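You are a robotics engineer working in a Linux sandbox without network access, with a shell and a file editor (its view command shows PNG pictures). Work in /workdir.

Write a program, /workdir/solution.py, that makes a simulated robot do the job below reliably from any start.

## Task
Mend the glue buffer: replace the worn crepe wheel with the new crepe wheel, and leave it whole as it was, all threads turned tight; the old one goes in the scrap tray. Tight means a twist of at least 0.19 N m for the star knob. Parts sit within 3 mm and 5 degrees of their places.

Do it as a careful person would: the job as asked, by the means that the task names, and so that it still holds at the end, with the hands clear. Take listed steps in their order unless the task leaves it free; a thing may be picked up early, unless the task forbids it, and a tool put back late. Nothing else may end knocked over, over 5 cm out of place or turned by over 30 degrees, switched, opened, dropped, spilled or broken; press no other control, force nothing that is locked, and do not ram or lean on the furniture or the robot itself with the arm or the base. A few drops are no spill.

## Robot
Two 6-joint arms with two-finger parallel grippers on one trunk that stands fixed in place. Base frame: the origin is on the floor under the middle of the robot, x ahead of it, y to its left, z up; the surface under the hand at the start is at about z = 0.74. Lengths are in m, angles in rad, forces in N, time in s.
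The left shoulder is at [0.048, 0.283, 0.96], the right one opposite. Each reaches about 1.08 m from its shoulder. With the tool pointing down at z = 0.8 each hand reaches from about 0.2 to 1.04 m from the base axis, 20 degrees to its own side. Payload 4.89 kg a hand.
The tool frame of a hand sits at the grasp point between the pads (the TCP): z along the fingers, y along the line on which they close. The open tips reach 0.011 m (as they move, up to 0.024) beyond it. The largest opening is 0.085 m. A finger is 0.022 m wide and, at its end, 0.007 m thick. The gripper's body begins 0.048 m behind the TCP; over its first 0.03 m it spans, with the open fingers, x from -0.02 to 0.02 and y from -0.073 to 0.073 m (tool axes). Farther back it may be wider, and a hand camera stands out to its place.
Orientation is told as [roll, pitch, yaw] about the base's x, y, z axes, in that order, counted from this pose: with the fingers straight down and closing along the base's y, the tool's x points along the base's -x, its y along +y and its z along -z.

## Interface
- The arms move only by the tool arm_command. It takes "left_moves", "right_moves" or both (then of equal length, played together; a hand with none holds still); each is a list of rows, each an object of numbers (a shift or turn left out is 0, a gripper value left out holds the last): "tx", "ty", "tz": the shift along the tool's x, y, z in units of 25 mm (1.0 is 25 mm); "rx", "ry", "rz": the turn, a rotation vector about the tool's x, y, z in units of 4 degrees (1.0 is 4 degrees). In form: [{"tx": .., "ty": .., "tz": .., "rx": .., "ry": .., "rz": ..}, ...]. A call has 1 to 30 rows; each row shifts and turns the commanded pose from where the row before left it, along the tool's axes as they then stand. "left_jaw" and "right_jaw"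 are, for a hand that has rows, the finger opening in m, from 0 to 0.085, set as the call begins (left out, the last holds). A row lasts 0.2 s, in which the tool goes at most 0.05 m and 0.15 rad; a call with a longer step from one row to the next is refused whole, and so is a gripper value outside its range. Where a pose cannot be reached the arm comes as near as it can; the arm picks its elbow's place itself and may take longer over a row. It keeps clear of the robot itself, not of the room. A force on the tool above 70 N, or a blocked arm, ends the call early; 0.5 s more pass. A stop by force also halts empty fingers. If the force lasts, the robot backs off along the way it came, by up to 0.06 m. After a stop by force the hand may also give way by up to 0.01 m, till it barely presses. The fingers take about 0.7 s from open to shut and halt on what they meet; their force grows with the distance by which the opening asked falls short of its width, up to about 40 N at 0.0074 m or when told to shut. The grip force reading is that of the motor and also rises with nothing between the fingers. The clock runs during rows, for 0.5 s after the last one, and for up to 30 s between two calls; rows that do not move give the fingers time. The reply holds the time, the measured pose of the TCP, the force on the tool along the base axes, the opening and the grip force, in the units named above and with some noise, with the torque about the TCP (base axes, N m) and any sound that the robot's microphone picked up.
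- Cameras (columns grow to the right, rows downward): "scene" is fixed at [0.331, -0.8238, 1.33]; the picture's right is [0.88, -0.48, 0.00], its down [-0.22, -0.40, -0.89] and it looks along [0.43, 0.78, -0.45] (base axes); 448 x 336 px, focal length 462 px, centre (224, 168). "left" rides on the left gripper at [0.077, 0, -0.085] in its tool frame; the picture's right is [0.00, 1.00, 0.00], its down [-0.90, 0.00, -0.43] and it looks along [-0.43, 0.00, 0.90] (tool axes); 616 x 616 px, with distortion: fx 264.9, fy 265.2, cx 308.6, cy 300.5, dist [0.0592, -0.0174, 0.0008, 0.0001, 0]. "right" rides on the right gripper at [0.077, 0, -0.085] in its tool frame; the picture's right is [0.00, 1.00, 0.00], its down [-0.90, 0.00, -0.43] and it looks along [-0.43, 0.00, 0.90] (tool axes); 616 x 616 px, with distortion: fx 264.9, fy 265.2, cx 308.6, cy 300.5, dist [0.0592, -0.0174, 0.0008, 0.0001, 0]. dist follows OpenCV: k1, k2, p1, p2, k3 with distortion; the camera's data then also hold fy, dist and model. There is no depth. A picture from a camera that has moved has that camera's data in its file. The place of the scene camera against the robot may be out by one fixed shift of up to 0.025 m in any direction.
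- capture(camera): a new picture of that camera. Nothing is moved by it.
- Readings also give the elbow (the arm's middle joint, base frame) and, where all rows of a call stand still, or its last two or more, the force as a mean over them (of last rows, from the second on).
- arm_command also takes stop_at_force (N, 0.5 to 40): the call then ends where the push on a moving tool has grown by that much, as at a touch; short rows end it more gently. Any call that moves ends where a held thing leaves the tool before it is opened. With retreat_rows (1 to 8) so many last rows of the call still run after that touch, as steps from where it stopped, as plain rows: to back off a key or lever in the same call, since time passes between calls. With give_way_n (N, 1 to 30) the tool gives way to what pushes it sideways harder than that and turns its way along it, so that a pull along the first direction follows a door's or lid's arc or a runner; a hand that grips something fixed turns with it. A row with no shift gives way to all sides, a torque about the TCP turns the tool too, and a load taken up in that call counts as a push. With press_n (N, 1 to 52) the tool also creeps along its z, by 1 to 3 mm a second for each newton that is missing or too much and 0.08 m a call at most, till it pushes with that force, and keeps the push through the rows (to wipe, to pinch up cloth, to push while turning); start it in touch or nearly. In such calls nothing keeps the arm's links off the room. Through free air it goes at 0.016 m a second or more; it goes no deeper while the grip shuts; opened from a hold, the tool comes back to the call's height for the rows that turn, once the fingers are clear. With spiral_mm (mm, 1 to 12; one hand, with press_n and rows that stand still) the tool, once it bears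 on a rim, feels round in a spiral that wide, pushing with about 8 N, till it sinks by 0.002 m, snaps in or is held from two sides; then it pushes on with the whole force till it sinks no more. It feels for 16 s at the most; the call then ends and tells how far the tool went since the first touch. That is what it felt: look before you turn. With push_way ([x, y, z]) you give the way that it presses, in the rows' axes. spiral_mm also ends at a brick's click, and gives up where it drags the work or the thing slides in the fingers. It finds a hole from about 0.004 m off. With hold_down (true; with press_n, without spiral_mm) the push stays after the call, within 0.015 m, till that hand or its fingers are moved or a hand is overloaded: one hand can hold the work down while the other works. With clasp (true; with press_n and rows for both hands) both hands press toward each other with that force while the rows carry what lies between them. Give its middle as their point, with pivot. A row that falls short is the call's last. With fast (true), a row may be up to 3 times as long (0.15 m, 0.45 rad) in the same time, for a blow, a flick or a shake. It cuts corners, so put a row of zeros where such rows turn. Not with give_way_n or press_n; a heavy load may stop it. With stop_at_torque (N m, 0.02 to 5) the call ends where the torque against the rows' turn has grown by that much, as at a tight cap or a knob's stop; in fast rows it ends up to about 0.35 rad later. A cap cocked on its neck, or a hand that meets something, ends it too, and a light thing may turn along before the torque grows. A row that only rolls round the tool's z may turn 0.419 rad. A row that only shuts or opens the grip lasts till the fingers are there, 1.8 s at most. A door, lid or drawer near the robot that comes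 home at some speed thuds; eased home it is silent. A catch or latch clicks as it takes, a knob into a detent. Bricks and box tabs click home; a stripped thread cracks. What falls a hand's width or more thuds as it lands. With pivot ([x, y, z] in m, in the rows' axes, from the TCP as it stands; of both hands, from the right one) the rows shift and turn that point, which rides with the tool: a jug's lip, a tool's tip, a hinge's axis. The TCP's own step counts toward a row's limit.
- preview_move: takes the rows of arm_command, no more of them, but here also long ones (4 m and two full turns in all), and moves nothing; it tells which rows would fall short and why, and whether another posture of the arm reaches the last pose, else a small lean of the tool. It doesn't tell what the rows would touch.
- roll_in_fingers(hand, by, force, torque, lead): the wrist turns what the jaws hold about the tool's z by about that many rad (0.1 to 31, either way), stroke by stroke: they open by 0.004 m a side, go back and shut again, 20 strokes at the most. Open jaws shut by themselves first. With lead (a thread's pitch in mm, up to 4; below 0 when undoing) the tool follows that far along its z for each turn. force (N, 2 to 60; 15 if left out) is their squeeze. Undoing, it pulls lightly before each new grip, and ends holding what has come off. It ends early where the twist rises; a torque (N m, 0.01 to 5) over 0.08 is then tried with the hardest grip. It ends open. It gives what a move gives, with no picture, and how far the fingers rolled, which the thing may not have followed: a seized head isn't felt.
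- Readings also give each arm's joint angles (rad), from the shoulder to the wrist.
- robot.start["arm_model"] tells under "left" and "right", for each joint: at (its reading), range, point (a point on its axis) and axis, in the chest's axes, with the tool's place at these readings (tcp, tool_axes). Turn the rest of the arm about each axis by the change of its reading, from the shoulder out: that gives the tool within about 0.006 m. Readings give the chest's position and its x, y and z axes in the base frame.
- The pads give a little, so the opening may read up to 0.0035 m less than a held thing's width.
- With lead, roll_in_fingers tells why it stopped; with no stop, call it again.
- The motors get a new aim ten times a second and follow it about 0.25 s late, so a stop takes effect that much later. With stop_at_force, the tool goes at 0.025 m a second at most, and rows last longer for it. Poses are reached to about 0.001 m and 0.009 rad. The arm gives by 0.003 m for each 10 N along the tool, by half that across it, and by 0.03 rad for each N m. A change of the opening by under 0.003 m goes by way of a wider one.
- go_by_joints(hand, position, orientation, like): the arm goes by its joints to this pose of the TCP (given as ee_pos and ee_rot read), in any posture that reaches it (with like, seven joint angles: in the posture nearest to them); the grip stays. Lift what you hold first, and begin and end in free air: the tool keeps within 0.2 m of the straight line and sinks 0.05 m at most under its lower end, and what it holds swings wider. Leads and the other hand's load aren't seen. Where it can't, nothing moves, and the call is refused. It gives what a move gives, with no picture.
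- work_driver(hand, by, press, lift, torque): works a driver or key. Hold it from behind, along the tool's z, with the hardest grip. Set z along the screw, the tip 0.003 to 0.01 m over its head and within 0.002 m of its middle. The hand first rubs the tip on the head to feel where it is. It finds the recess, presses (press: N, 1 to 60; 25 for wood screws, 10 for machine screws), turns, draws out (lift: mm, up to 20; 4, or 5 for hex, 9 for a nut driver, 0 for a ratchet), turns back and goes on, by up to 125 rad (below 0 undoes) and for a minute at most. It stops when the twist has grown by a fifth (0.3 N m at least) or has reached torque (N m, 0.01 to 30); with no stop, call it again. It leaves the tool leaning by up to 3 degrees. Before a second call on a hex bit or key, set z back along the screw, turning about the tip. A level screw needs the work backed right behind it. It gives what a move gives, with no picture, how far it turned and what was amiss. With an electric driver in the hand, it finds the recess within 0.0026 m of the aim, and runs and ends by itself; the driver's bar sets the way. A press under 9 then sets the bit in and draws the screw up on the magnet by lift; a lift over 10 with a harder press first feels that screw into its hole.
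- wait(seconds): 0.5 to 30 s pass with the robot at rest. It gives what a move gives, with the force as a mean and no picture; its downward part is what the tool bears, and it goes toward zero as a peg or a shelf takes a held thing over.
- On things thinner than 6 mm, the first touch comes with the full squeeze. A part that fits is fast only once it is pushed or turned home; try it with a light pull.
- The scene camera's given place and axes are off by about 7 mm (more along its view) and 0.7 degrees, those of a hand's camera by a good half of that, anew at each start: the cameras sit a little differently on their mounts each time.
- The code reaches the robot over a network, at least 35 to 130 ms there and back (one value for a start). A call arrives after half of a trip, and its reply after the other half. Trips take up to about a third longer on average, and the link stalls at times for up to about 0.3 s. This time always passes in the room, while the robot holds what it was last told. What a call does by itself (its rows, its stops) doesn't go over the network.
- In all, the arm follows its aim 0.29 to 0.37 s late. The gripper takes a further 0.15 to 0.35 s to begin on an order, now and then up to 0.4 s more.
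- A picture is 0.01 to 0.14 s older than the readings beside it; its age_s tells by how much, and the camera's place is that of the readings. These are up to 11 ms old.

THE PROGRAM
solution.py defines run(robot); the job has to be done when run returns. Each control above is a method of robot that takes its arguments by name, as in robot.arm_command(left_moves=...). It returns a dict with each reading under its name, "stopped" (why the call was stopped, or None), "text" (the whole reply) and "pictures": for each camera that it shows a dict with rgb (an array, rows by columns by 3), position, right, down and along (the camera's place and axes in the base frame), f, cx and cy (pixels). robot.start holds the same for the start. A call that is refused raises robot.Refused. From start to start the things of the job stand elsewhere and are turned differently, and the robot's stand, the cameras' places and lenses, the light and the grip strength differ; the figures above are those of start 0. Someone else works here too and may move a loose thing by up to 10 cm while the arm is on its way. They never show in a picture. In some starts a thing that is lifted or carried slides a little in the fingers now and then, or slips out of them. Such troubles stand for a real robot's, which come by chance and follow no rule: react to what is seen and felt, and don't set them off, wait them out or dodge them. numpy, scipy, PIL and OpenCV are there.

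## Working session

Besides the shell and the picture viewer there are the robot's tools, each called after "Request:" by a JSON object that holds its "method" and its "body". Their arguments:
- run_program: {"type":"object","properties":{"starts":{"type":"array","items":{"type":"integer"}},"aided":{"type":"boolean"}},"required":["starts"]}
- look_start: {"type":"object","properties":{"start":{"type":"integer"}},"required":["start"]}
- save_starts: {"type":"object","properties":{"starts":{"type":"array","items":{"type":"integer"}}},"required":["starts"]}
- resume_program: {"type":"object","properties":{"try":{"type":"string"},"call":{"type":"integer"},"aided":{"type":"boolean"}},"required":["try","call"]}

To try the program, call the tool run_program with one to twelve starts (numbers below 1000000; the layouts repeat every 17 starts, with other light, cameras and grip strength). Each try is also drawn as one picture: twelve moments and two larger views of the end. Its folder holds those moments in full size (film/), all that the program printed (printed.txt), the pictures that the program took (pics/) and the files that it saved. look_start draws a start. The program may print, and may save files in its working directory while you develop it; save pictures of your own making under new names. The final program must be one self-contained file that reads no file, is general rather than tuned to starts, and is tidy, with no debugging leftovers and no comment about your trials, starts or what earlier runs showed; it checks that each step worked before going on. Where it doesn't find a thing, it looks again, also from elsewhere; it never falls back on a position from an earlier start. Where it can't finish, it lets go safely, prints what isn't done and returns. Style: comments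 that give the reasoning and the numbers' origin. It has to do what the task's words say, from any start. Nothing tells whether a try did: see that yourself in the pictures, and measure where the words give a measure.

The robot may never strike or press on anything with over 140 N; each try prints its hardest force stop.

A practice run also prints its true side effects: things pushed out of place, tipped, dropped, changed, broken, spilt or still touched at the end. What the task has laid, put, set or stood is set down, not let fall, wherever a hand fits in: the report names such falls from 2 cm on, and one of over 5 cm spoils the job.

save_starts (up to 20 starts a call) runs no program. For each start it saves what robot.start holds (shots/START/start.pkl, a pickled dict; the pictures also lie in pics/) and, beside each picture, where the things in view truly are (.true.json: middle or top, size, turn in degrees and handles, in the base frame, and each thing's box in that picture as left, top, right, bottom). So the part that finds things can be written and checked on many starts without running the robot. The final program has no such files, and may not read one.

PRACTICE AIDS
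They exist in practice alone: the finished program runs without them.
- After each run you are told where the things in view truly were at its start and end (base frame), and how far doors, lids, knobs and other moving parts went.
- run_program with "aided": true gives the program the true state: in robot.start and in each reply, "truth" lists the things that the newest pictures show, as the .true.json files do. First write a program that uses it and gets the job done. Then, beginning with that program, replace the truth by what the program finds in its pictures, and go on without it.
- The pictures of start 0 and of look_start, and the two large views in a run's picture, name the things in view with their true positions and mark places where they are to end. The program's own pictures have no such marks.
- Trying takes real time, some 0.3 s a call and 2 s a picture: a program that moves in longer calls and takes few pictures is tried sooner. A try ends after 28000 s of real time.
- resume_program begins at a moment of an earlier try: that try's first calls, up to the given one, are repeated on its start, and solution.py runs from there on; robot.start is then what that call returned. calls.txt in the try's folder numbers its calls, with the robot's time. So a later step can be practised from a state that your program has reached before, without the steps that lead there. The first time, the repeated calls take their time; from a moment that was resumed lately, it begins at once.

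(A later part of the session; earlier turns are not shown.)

```bash
cd /workdir && ls -la . src dev && cat build.sh && cat src/1_geometry.py
```

```text
.:
total 17216
drwxr-xr-x  9 agent agent    4096 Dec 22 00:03 .
drwxr-xr-x 22 root  root     4096 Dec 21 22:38 ..
drwxr-xr-x  2 agent agent    4096 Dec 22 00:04 __pycache__
-rw-r--r--  1 agent agent 1265106 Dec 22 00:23 a.png
-rw-r--r--  1 agent agent 3483073 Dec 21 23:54 b.png
-rwxr-xr-x  1 agent agent     230 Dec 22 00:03 build.sh
drwxr-xr-x  2 agent agent    4096 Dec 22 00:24 dev
-rw-r--r--  1 agent agent 3381656 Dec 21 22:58 m_hand0.png
-rw-r--r--  1 agent agent 3405651 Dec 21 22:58 m_hand1.png
-rw-r--r--  1 agent agent 2860984 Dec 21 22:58 m_hand2.png
-rw-r--r--  1 agent agent 3168302 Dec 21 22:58 m_scene.png
-rw-r--r--  1 agent agent     975 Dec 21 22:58 mont.py
drwxr-xr-x  2 agent agent    4096 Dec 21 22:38 pics
drwxr-xr-x 24 agent agent    4096 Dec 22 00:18 runs
drwxr-xr-x 19 agent agent    4096 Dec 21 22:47 shots
-rw-r--r--  1 agent agent    4041 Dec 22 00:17 solution.py
drwxr-xr-x  2 agent agent    4096 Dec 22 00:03 src
drwxr-xr-x  3 agent agent    4096 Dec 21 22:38 start0
-rw-r--r--  1 agent agent     697 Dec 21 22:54 tools_truth.py

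dev:
total 100
drwxr-xr-x 2 agent agent 4096 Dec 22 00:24 .
drwxr-xr-x 9 agent agent 4096 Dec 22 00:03 ..
-rw-r--r-- 1 agent agent 1427 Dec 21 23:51 collect1.py
-rw-r--r-- 1 agent agent 1583 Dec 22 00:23 env.py
-rw-r--r-- 1 agent agent 1186 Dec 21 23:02 explore1.py
-rw-r--r-- 1 agent agent 1152 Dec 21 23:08 explore2.py
-rw-r--r-- 1 agent agent 1500 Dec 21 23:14 explore3.py
-rw-r--r-- 1 agent agent  648 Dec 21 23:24 explore4.py
-rw-r--r-- 1 agent agent 2749 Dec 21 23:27 explore5.py
-rw-r--r-- 1 agent agent 2243 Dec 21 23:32 explore6.py
-rw-r--r-- 1 agent agent  691 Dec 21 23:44 explore7.py
-rw-r--r-- 1 agent agent 1047 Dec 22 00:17 explore8.py
-rw-r--r-- 1 agent agent 3474 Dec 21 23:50 geo.py
-rw-r--r-- 1 agent agent 2994 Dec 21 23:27 lib.py
-rw-r--r-- 1 agent agent  176 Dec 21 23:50 mount0.npy
-rw-r--r-- 1 agent agent  484 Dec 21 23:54 show1.py
-rw-r--r-- 1 agent agent  513 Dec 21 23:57 show2.py
-rw-r--r-- 1 agent agent 1753 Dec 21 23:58 stat1.py
-rw-r--r-- 1 agent agent 1904 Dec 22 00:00 t_cal.py
-rw-r--r-- 1 agent agent 1221 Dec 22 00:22 t_shape.py
-rw-r--r-- 1 agent agent 1782 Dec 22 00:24 t_shape2.py
-rw-r--r-- 1 agent agent  835 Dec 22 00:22 t_show.py
-rw-r--r-- 1 agent agent  555 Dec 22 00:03 t_surv.py
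-rw-r--r-- 1 agent agent 2537 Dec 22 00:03 tail.py
-rw-r--r-- 1 agent agent 1500 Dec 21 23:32 vis.py

src:
total 64
drwxr-xr-x 2 agent agent  4096 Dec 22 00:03 .
drwxr-xr-x 9 agent agent  4096 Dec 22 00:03 ..
-rw-r--r-- 1 agent agent  6727 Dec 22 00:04 1_geometry.py
-rw-r--r-- 1 agent agent  9180 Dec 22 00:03 2_vision.py
-rw-r--r-- 1 agent agent  4118 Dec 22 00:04 3_parts.py
-rw-r--r-- 1 agent agent  6871 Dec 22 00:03 4_hand.py
-rw-r--r-- 1 agent agent 18600 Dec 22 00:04 5_job.py
#!/bin/bash
# build.sh dev|final
cd /workdir
if [ "$1" = final ]; then cat src/[1-9]*.py | grep -v '# dev$' > solution.py; else cat src/[1-9]*.py dev/tail.py > solution.py; fi
python -m py_compile solution.py && wc -l solution.py
"""Change the crepe wheel of the glue buffer.

The right hand unscrews the star knob, lifts off flange and worn wheel, fits the new
wheel, puts the flange back and screws the knob tight. The scrap tray is beyond its
reach, so the left hand takes the worn wheel from the table to the tray.

Everything is located with the hand cameras, by fitting the outlines of the parts to the
edges in the pictures. Lengths are in m, angles in rad, forces in N.
"""
from dataclasses import dataclass

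import cv2
import numpy as np
from scipy.optimize import least_squares
from scipy.spatial.transform import Rotation

UP = np.array([0.0, 0.0, 1.0])
FINGERS_DOWN = np.diag([-1.0, 1.0, -1.0])  # tool axes at roll = pitch = yaw = 0
STILL = (np.zeros(3), np.zeros(3))  # a row without shift or turn
OPEN = 0.085  # the widest opening
TABLE_GUESS = 0.74  # from the robot's data sheet; the calibration measures it

# The buffer, as measured on it.
COLLAR = 0.100  # the collar that carries the wheel, above the table
HOUSING_TOP, SHAFT_TOP, STUD_TOP = -0.014, 0.038, 0.066  # above the collar
BUFFER_RADIUS = 0.12  # the housing's corners, from the spindle
PITCH = 0.00125  # M8
THREAD_LENGTH = 0.008  # the knob's way from where the thread takes to its seat
TRAY_FLOOR, TRAY_RIM = 0.004, 0.035  # the scrap tray, above the table

STROKE = np.radians(300)  # five of the knob's six lobes; the wrist has 340 degrees
TIGHT = 0.33  # N m: the 0.19 asked for, plus five times the noise of a torque reading
GOOD_MATCH = 0.45  # share of an outline on edges


class Trouble(Exception):
    """A step did not work."""


class Dropped(Trouble):
    """The part is no longer between the fingers."""


def wrap(angle, period=2 * np.pi):
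    return (angle + period / 2) % period - period / 2


def turn_by(vector):
    return Rotation.from_rotvec(vector).as_matrix()


def heading(yaw):
    return np.array([np.cos(yaw), np.sin(yaw), 0.0])


def pointing_down(yaw, lean=0.0):
    """Tool axes; a lean tips the fingers forward, and the camera's view with them."""
    return turn_by(yaw * UP) @ turn_by([0.0, -lean, 0.0]) @ FINGERS_DOWN


def yaw_of(axes):
    return np.arctan2(axes[1, 0] - axes[0, 1], axes[0, 0] + axes[1, 1])


def at_height(point, z):
    return np.array([point[0], point[1], z])


def apart(a, b):
    """Distance as seen from above."""
    return np.hypot(a[0] - b[0], a[1] - b[1])


def tip_reach(opening):
    """How far the finger tips stand out beyond the TCP.

    They swing on links of 57 mm: 11 mm when open, 24 mm near shut (data sheet).
    """
    return np.sqrt(0.0571**2 - (opening / 2 - 0.0054) ** 2) - 0.0324


@dataclass
class Pose:
    """Middle of a part's foot, and the part's axes."""

    foot: np.ndarray
    axes: np.ndarray

    @classmethod
    def upright(cls, foot, yaw=0.0):
        return cls(np.array(foot, float), turn_by(yaw * UP))

    def moved(self, step):
        return Pose(self.foot + step[:3], turn_by(step[3:6]) @ self.axes)

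    @property
    def yaw(self):
        return yaw_of(self.axes)

    @property
    def tilt(self):
        return np.arccos(np.clip(self.axes[2, 2], -1, 1))


# ---------------------------------------------------------------- shapes of the parts


def circle(radius, lobes=0, swing=0.0):
    angle = np.linspace(0, 2 * np.pi, 24 if radius < 0.006 else 72, endpoint=False)
    radii = radius + swing * np.cos(lobes * angle)
    return radii[:, None] * np.c_[np.cos(angle), np.sin(angle)]


def rectangle(length, width, per_side):
    """Points on the four sides, leaving out the corners, where no edge is straight."""
    along = np.linspace(-0.35, 0.35, per_side)
    half = np.full(per_side, 0.5)
    sides = [(half, along), (-along, half), (-half, -along), (along, -half)]
    return np.concatenate([np.c_[x * length, y * width] for x, y in sides])


class Shape:
    """Drums (profile, bottom, top) on one axis, and flat marks (profile, height)."""

    def __init__(self, drums, marks=(), screens=()):
        self.drums, self.marks = drums, marks
        # What can hide an edge: (radius, bottom, top).
        self.solids = [(np.hypot(*p.T).max(), z0, z1) for p, z0, z1 in drums] + list(screens)
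        self.height = max([top for _, _, top in drums] + [z for _, z in marks])

    def outline(self, eye):
        """Points and directions of the edges that show from eye, in the part's axes."""
        rims = [(p, z1, k, False) for k, (p, _, z1) in enumerate(self.drums)]
        rims += [(p, z0, k, True) for k, (p, z0, _) in enumerate(self.drums)]
        rims += [(p, z, None, False) for p, z in self.marks]
        points, tangents = [], []
        for profile, z, owner, is_bottom in rims:
            ahead = np.roll(profile, -1, axis=0) - profile
            behind = np.roll(ahead, 1, axis=0)
            # Beside the gap at a rectangle's corner, the shorter step gives the direction.
            ratio = np.hypot(*ahead.T)[:, None] / np.hypot(*behind.T)[:, None]
            tangent = ahead * (ratio < 1.4) + behind * (ratio > 1 / 1.4)
            tangent /= np.hypot(*tangent.T)[:, None]
            sight = eye[:2] - profile
            shows = np.ones(len(profile), bool)
            if is_bottom:  # only where the wall faces the camera and is 2 mm wide or more
                facing = tangent[:, 1] * sight[:, 0] - tangent[:, 0] * sight[:, 1]
                shows = facing * (self.drums[owner][2] - z) > 0.002 * (eye[2] - z)
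            for k, (radius, z0, z1) in enumerate(self.solids):
                if k != owner and z1 > z + 1e-4:
                    nearest = -(profile * sight).sum(1) / (sight**2).sum(1)
                    t = np.clip(nearest, max(z0 - z, 0) / (eye[2] - z), (z1 - z) / (eye[2] - z))
                    shows &= np.hypot(*(profile + t[:, None] * sight).T) > radius + 0.0005
            points.append(np.c_[profile, np.full(len(profile), z)][shows])
            tangents.append(np.c_[tangent, np.zeros(len(profile))][shows])
        return np.concatenate(points), np.concatenate(tangents)


# Sizes were measured on the parts; heights count from each part's foot.
RIM, HUB = (circle(0.042), 0.0, 0.026), (circle(0.019), 0.026, 0.040)
BORE = (rectangle(0.0146, 0.0146, 8), 0.040)
STAR = circle(0.0188, lobes=6, swing=0.0018)
WHEEL = Shape([RIM, HUB], [BORE])
FLANGE = Shape([(circle(0.024), 0.0, 0.012)], [(circle(0.0045), 0.012)])
KNOB = Shape([(STAR, 0.008, 0.024)], [(circle(0.0042), 0.024)])
STUD = (0.004, SHAFT_TOP, STUD_TOP)
SHAFT = Shape([(rectangle(0.014, 0.014, 12), 0.0, SHAFT_TOP)], [], [STUD])
FLANGE_ON_SPINDLE = Shape([(circle(0.024), 0.0, 0.012)])
WHEEL_ON_SPINDLE = Shape([RIM, HUB], [BORE], [STUD])
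WHOLE_STACK = Shape([RIM, (STAR, 0.060, 0.076)], [(circle(0.0042), 0.076)], [(0.024, 0.040, 0.052)])
```

```bash
cd /workdir && cat src/2_vision.py
```

```text
# ---------------------------------------------------------------- pictures

# Hues as (ln red/green, ln blue/green, tolerance), with the grey table as white.
GREEN = (-0.29, -0.18, 0.12)
YELLOW = (0.21, -0.76, 0.22)
BROWN = (0.16, -0.21, 0.14)
ORANGE = (0.68, -0.88, 0.30)
GREY = (0.0, 0.0, 0.12)


class Camera:
    """What has been learnt about a hand camera: its white, and how it sits on its mount."""

    def __init__(self):
        self.white = None
        self.mount = np.zeros(6)  # shift and turn, in the camera's axes


class View:
    """One picture of a hand camera."""

    def __init__(self, picture, camera, tcp, tool_axes, opening):
        self.camera = camera
        self.rgb = cv2.GaussianBlur(np.asarray(picture["rgb"], np.float32), (0, 0), 0.6)
        self.given_place = np.array(picture["position"], float)
        axes = np.array([picture["right"], picture["down"], picture["along"]], float)
        self.given_axes = Rotation.from_matrix(axes).as_matrix()
        self.focal = np.array([picture["f"], picture.get("fy", picture["f"])])
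        self.centre = np.array([picture["cx"], picture["cy"]])
        self.dist = picture.get("dist", np.zeros(5))
        # The upper half of a camera's first picture is mostly table.
        if camera.white is None:
            camera.white = np.median(self.rgb[: len(self.rgb) // 2].reshape(-1, 3), axis=0)
        self.clear = self._clear_of_gripper(tcp, tool_axes, opening)

    def _clear_of_gripper(self, tcp, tool_axes, opening):
        mask = np.zeros(self.rgb.shape[:2], np.uint8)
        mask[4 : int(0.74 * len(mask)), 4:-4] = 1  # the gripper's body fills the last quarter
        inner, tip = opening / 2 - 0.001, tip_reach(opening) + 0.002
        corners = [(x, y, tip) for x in (-0.013, 0.013) for y in (inner, inner + 0.011)]
        corners += [(x, y, -0.05) for x in (-0.02, 0.02) for y in (inner - 0.003, 0.09)]
        for side in (1, -1):
            finger = self.project(tcp + (np.array(corners) * [1, side, 1]) @ tool_axes.T)
            cv2.fillConvexPoly(mask, cv2.convexHull(finger.astype(np.int32)), 0)
        return mask

    def place(self, mount=None):
        mount = self.camera.mount if mount is None else mount
        return self.given_place + mount[:3] @ self.given_axes

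    def project(self, points, mount=None):
        mount = self.camera.mount if mount is None else mount
        q = (points - self.place(mount)) @ (turn_by(mount[3:]) @ self.given_axes).T
        depth = np.maximum(q[..., 2], 1e-3)
        # Far outside the picture the lens polynomial would fold back into it.
        x, y = np.clip(q[..., 0] / depth, -1.5, 1.5), np.clip(q[..., 1] / depth, -1.5, 1.5)
        k1, k2, p1, p2, k3 = self.dist
        r2 = x * x + y * y
        gain = 1 + r2 * (k1 + r2 * (k2 + r2 * k3))
        u = x * gain + 2 * p1 * x * y + p2 * (r2 + 2 * x * x)
        v = y * gain + 2 * p2 * x * y + p1 * (r2 + 2 * y * y)
        return np.stack([u, v], -1) * self.focal + self.centre

    def sample(self, pixels):
        return cv2.remap(self.rgb, pixels.astype(np.float32), None, cv2.INTER_CUBIC)

    def shows(self, pixels):
        return cv2.remap(self.clear, pixels.astype(np.float32), None, cv2.INTER_NEAREST) > 0


class Plan:
    """A picture redrawn as seen from straight above, for things at one height."""

    def __init__(self, view, middle, half, z, cell):
        steps = np.arange(-half, half + cell / 2, cell)
        x, y = np.meshgrid(middle[0] + steps, middle[1] + steps, indexing="ij")
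        self.cell = cell
        self.points = np.dstack([x, y, np.full_like(x, z)])
        pixels = view.project(self.points)
        self.seen = view.shows(pixels)
        # The 4 grey levels keep the hues of black pixels from being all noise.
        self.rgb = (np.maximum(view.sample(pixels), 0) + 4) / (view.camera.white + 4)
        self.light = self.rgb.mean(2)

    def hue(self, hue):
        red, green, blue = np.log(cv2.GaussianBlur(self.rgb, (0, 0), 1.0)).transpose(2, 0, 1)
        return self.seen & (np.hypot(red - green - hue[0], blue - green - hue[1]) < hue[2])

    def dark(self):
        return self.seen & (self.light < 0.5)  # the knob has a third of the table's light

    def slopes(self):
        smooth = cv2.GaussianBlur(self.rgb, (0, 0), 0.8)
        return [slope * self.seen[..., None] for slope in np.gradient(smooth, axis=(0, 1))]

    def _around(self, radius):
        for angle in np.linspace(0, 2 * np.pi, 32, endpoint=False):
            way = heading(angle)[:2]
            yield way, np.float32([[1, 0, -way[1] * radius / self.cell], [0, 1, -way[0] * radius / self.cell]])

    def share(self, mask, radius):
        """For each cell: how much of a circle round it lies in the mask."""
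        mask = mask.astype(np.float32)
        return np.mean([cv2.warpAffine(mask, shift, mask.shape) for _, shift in self._around(radius)], 0)

    def roundness(self, radius):
        """For each cell: how much of a circle round it runs along an edge."""
        along_x, along_y = self.slopes()
        total = np.zeros(self.seen.shape, np.float32)
        for (x, y), shift in self._around(radius):
            across = np.abs(x * along_x + y * along_y).max(2)
            along = np.abs(x * along_y - y * along_x).max(2)
            # A step of 10 % in light counts in full, so that no single bold edge wins.
            edge = np.clip((across - 1.5 * along) / 0.03, 0, 1).astype(np.float32)
            total += cv2.warpAffine(edge, shift, edge.shape)
        return total / 32


def edges_near(view, shape, pose, mount, reach):
    """For each showing point of the outline: the edge within reach pixels across it."""
    points, tangents = shape.outline((view.place(mount) - pose.foot) @ pose.axes)
    pixels = view.project(pose.foot + points @ pose.axes.T, mount)
    ahead = view.project(pose.foot + (points + 0.0005 * tangents) @ pose.axes.T, mount) - pixels
    ahead /= np.hypot(*ahead.T)[:, None] + 1e-9
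    across = np.c_[ahead[:, 1], -ahead[:, 0]]
    offsets = np.arange(-reach - 1, reach + 1.1, 0.25)
    lines = pixels[:, None] + offsets[:, None] * across[:, None]
    profile = sum(view.sample(lines + side * ahead[:, None]) for side in (-1, 0, 1)) / 3
    slope = np.linalg.norm(profile[:, 4:] - profile[:, :-4], axis=2)  # grey levels per pixel
    offsets = offsets[2:-2]
    crest = (slope[:, 1:-1] >= slope[:, :-2]) & (slope[:, 1:-1] > slope[:, 2:])
    liking = crest * np.sqrt(slope[:, 1:-1]) * np.exp(-0.5 * (offsets[1:-1] / reach) ** 2)
    best, each = liking.argmax(1) + 1, np.arange(len(points))
    before, peak, after = (slope[each, best + k] for k in (-1, 0, 1))
    offset = offsets[best] + np.clip((after - before) / (8 * (2 * peak - before - after) + 1e-6), -0.25, 0.25)
    # The grain makes slopes of up to 2; from 10 on an edge counts in full.
    weight = np.clip((peak - 2) / 8, 0, 1) * (liking.max(1) > 0)
    keep = view.shows(pixels[:, None])[:, 0]
    return points[keep], (pixels + offset[:, None] * across)[keep], across[keep], weight[keep]


@dataclass
class Fit:
    pose: Pose
    mount: np.ndarray
    matches: list  # for each view, the share of the outline that lies on an edge


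# How far a fit may be expected to move a pose: x, y, z, two tilts, yaw.
ON_SURFACE = (0.005, 0.005, 0, 0, 0, 0.2)
ON_AXIS = (0, 0, 0.005, 0, 0, 0.2)
UPRIGHT = (0.005, 0.005, 0.005, 0, 0, 0.2)
LOOSE = (0.004, 0.004, 0.003, 0.06, 0.06, 0.2)
MOUNT_SPREAD = (0.005,) * 3 + (0.01,) * 3  # data sheet: about 4 mm and 0.4 degrees


def fit(shape, views, pose, spread, with_mount=False, reaches=(4, 3, 2, 1.5, 1.5)):
    """Move the shape (and the camera on its mount) till its outline lies on the edges."""
    spread = np.r_[spread, np.array(MOUNT_SPREAD) * with_mount]
    free = np.flatnonzero(spread)

    def unpack(x):
        step = np.zeros(12)
        step[free] = x * spread[free]
        return pose.moved(step), views[0].camera.mount + step[6:]

    def misses(x, edges):
        now, mount = unpack(x)
        return np.concatenate([
            ((view.project(now.foot + points @ now.axes.T, mount) - pixels) * across).sum(1)
            for view, (points, pixels, across, _) in zip(views, edges)])

    x = np.zeros(len(free))
    for reach in reaches:
        edges = [edges_near(view, shape, *unpack(x), reach) for view in views]
        weights = np.concatenate([edge[3] for edge in edges])
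        miss = misses(x, edges)
        slopes = np.array([misses(x + 0.01 * unit, edges) - miss for unit in np.eye(len(x))]).T / 0.01
        step = np.zeros(len(x))
        for _ in range(6):  # least squares that lets go of far edges (Cauchy weights)
            heed = weights / (1 + ((miss + slopes @ step) / (reach / 4)) ** 2)
            step = np.linalg.solve(slopes.T @ (slopes * heed[:, None]) + np.eye(len(x)),
                                   -slopes.T @ (miss * heed) - x)
        x = x + step
    hits = (np.abs(misses(x, edges)) < 0.8) * np.minimum(3 * weights, 1)
    ends = np.cumsum([len(edge[0]) for edge in edges])[:-1]
    # Fewer than 40 points are too little of a part to trust.
    return Fit(*unpack(x), [part.sum() / max(len(part), 40) for part in np.split(hits, ends)])
```

```bash
cd /workdir && cat src/3_parts.py src/4_hand.py
```

```text
# ---------------------------------------------------------------- telling the parts apart
# Each likeness gets plan(height above the foot) and rates every cell from 0 to 1.


def like_wheel(hue):
    def likeness(plan):
        crepe, hub = plan(0.026), plan(0.040)
        return crepe.share(crepe.hue(hue), 0.034) * hub.roundness(0.019) * hub.share(hub.hue(GREY), 0.014)

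    return likeness


def like_flange(plan):
    top = plan(0.012)
    steel = top.share(top.hue(GREY), 0.013)
    return steel * np.sqrt(top.roundness(0.024) * top.roundness(0.0045))


def like_knob(plan):
    top = plan(0.024)
    black = top.dark() & top.hue(GREY)
    return top.share(black, 0.012) * top.share(top.seen & ~black, 0.026) * (1 + top.roundness(0.0042)) / 2


def like_stack(plan):
    knob, wheel, housing = plan(0.076), plan(0.026), plan(HOUSING_TOP)
    return (knob.share(knob.dark() & knob.hue(GREY), 0.010) * (0.2 + knob.roundness(0.0042))
            * wheel.roundness(0.042) * (0.5 + housing.share(housing.hue(GREEN), 0.06)))


@dataclass(frozen=True)
class Thing:
    name: str
    shape: Shape
    likeness: object
    period: float  # its outline repeats after this turn; 0 if it is round
    width: float = 0.0  # between the fingers
    tips: float = 0.0  # where the finger tips belong, above its foot
    seat: float = 0.0  # where its foot belongs, above the spindle's collar


# The tips stay 2 mm above what lies under the gripped drum, so that the pads cover most of it.
NEW_WHEEL = Thing("new wheel", WHEEL, like_wheel(YELLOW), np.pi / 2, 0.038, 0.028)
WORN_WHEEL = Thing("worn wheel", WHEEL, like_wheel(BROWN), np.pi / 2, 0.038, 0.028)
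STEEL_FLANGE = Thing("flange", FLANGE, like_flange, 0.0, 0.048, 0.002, 0.040)
STAR_KNOB = Thing("star knob", KNOB, like_knob, np.pi / 3, 0.037, 0.007, 0.052)
STACK = Thing("spindle", WHOLE_STACK, like_stack, np.pi / 3)


def candidates(view, thing, middle, half, count=3):
    """The likeliest places of the thing's foot, at the height of middle."""
    cell = 0.001 if half < 0.2 else 0.002
    score = thing.likeness(lambda height: Plan(view, middle, half, middle[2] + height, cell))
    places = []
    for _ in range(count):
        row, column = np.unravel_index(score.argmax(), score.shape)
        note("      candidate", thing.name, middle + [row * cell - half, column * cell - half, 0], score.max())  # dev
        if score[row, column] < 0.1:
            break
        places.append(middle + [row * cell - half, column * cell - half, 0])
        cv2.circle(score, (int(column), int(row)), int(0.02 / cell), 0, -1)
    return places


def fit_any_yaw(thing, shape, views, foot, spread, **options):
    """A fit finds the yaw from 8 degrees off, so start it every 15 degrees."""
    yaws = np.arange(0, thing.period - 0.01, np.pi / 12) if thing.period else [0.0]
    fits = [fit(shape, views, Pose.upright(foot, yaw), spread, **options) for yaw in yaws]
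    return max(fits, key=lambda found: sum(found.matches))


def locate(view, thing, middle, half):
    """Pose of the thing standing upright within half of middle, or None."""
    fits = [fit_any_yaw(thing, thing.shape, [view], foot, ON_SURFACE)
            for foot in candidates(view, thing, middle, half)]
    note("    locate", thing.name, [(f.pose.foot, f.matches) for f in fits])  # dev
    good = [found.pose for found in fits if found.matches[0] > GOOD_MATCH]
    return good[0] if good else None


def locate_tray(view, middle):
    """Middle of the orange tray's floor and whether its whole rim shows, or None."""
    plan = Plan(view, middle, 0.4, middle[2] + TRAY_RIM, 0.002)
    count, labels, stats, _ = cv2.connectedComponentsWithStats(plan.hue(ORANGE).astype(np.uint8))
    areas = stats[1:, cv2.CC_STAT_AREA] * plan.cell**2
    if count < 2 or areas.max() < 0.003:
        return None
    centre, sides, _ = cv2.minAreaRect(plan.points[labels == 1 + areas.argmax(), :2].astype(np.float32))
    note("    tray", np.array(centre), np.array(sides))  # dev
    # The rim measures 0.15 by 0.14 m.
    return at_height(centre, middle[2] + TRAY_FLOOR), 0.13 < min(sides) and max(sides) < 0.162


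# ---------------------------------------------------------------- a hand


class Hand:
    """One arm with its gripper and camera, moved by poses in the base frame."""

    def __init__(self, robot, side):
        self.robot, self.side = robot, side
        self.reply = robot.start
        self.camera = Camera()
        self.base = np.add(robot.start["chest position"], robot.start["arm_model"][side]["point"][0])
        self.held = None  # the thing in the fingers
        self.grasp = None  # its pose in the tool's axes
        self.forget_aim()

    def reading(self, name):
        return self.reply[f"{self.side}_{name}"]

    @property
    def tcp(self):
        return np.array(self.reading("ee_pos"))

    @property
    def axes(self):
        return Rotation.from_euler("xyz", self.reading("ee_rot")).as_matrix() @ FINGERS_DOWN

    @property
    def opening(self):
        return self.reading("gripper_width")

    @property
    def held_pose(self):
        return Pose(self.tcp + self.axes @ self.grasp.foot, self.axes @ self.grasp.axes)

    def azimuth(self, point):
        """The yaw at which the wrist is in the middle of its range over this point."""
        x, y = point[:2] - self.base[:2]
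        offset = np.arcsin(0.133 / np.hypot(x, y))  # the wrist sits 0.133 m inside the arm's plane
        return np.arctan2(y, x) + (offset if self.side == "left" else -offset)

    def forget_aim(self):
        """Rows count from the commanded pose, which a stop or a grip sets anew."""
        self.aim, self.aim_axes, self.doubt = self.tcp, self.axes, 1.0

    def _learn_aim(self, travel):
        # The tool stops anywhere within 1 mm of its aim, so a reading only hints at the aim.
        # doubt is the estimate's variance over a reading's; 0.1 m of travel adds one.
        self.doubt += 0.05 + (travel / 0.1) ** 2
        gain = self.doubt / (1 + self.doubt)
        self.doubt = gain
        self.aim = self.aim + gain * (self.tcp - self.aim)
        self.aim_axes = turn_by(0.25 * Rotation.from_matrix(self.axes @ self.aim_axes.T).as_rotvec()) @ self.aim_axes

    def play(self, steps, jaw=None, **options):
        """Send steps of (shift, turn) in the tool's axes. Returns why they were stopped, or None."""
        rows = [dict(zip(("tx", "ty", "tz", "rx", "ry", "rz"),
                         map(float, np.r_[np.divide(shift, 0.025), np.degrees(turn) / 4])))
                for shift, turn in steps]
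        if jaw is not None:
            options[f"{self.side}_jaw"] = jaw
        self.reply = self.robot.arm_command(**{f"{self.side}_moves": rows}, **options)
        before = self.aim
        for shift, turn in steps:
            self.aim, self.aim_axes = self.aim + self.aim_axes @ shift, self.aim_axes @ turn_by(turn)
        travel = np.linalg.norm(self.aim - before)
        note_call(self, len(steps), jaw, options)  # dev
        if self.reply["stopped"] or "press_n" in options or jaw == 0:
            self.forget_aim()
        elif travel > 0.001:
            self._learn_aim(travel)
        # The pads give by up to 3.5 mm; any narrower, and there is nothing between them.
        if self.held and self.opening < self.held.width - 0.007:
            lost, self.held = self.held, None
            raise Dropped(f"the {lost.name} slipped out of the fingers")
        return self.reply["stopped"]

    def _steps_to(self, point, axes, stride):
        """A straight path whose yaw keeps off the gap in the wrist's range."""
        ends = []
        for place, frame in ((self.aim, self.aim_axes), (point, axes)):
            middle = self.azimuth(place)
            yaw = middle + wrap(yaw_of(frame @ FINGERS_DOWN) - middle)
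            lean = Rotation.from_matrix(turn_by(-yaw * UP) @ frame @ FINGERS_DOWN).as_rotvec()
            ends.append(np.r_[place, yaw, lean])
        change = ends[1] - ends[0]
        swing = abs(change[3]) + np.linalg.norm(change[4:])
        count = int(max(np.linalg.norm(change[:3]) / stride, swing / 0.14)) + 1  # a row may turn 0.15
        path = np.linspace(*ends, count + 1)
        frames = [turn_by(at[3] * UP) @ turn_by(at[4:]) @ FINGERS_DOWN for at in path]
        return [(change[:3] / count @ a, Rotation.from_matrix(a.T @ b).as_rotvec())
                for a, b in zip(frames, frames[1:])]

    def _run(self, steps, jaw=None, **options):
        for first in range(0, len(steps), 30):  # a call takes 30 rows
            stopped = self.play(steps[first : first + 30], jaw, **options)
            if stopped:
                return stopped
        return None

    def move(self, point, axes=None, jaw=None, rest=0):
        """Move through free air."""
        axes = self.aim_axes if axes is None else axes
        for _ in range(3):
            stopped = self._run(self._steps_to(point, axes, 0.03) + [STILL] * rest, jaw)
            if not stopped and np.linalg.norm(self.tcp - point) < 0.01:
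                return
            if stopped:
                break
            self.forget_aim()
        raise Trouble(f"the {self.side} hand did not get where it should ({stopped or 'out of reach'})")

    def feel(self, point, force, axes=None, stride=0.004):
        """Move slowly till the push has grown by force. Returns whether it met something."""
        axes = self.aim_axes if axes is None else axes
        return bool(self._run(self._steps_to(point, axes, stride), stop_at_force=force))

    def roll(self, angle, sink=0.0, stride=0.4, **options):
        """Turn about the fingers' axis (above 0 is clockwise from above), sinking evenly."""
        count = int(abs(angle) / stride) + 1
        return self.play([(UP * sink / count, UP * angle / count)] * count, **options)

    def grip(self, thing, pose):
        """Shut on the thing at this pose. Returns whether something of its width is there."""
        self.play([STILL], jaw=0)
        if abs(self.opening - thing.width) > 0.0045:
            return False
        self.held = thing
        self.note_grasp(pose)
        self.grasp.foot[1] = 0  # the fingers have centred it
        return True

    def note_grasp(self, pose):
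        self.grasp = Pose((pose.foot - self.tcp) @ self.axes, self.axes.T @ pose.axes)

    def release(self):
        opening, self.held = self.opening + 0.016, None
        self.play([STILL], jaw=min(opening, OPEN))

    def tool_for(self, pose):
        """Where the tool must be for the held thing to have this pose."""
        axes = pose.axes @ self.grasp.axes.T
        return pose.foot - axes @ self.grasp.foot, axes

    def look(self):
        picture = self.robot.capture(camera=self.side)["pictures"][self.side]
        return View(picture, self.camera, self.tcp, self.axes, self.opening)

    def look_from(self, point, axes=None, jaw=None):
        self.move(point, axes, jaw, rest=2)  # the arm lags 0.37 s, and the picture 0.14 s more
        return self.look()
```

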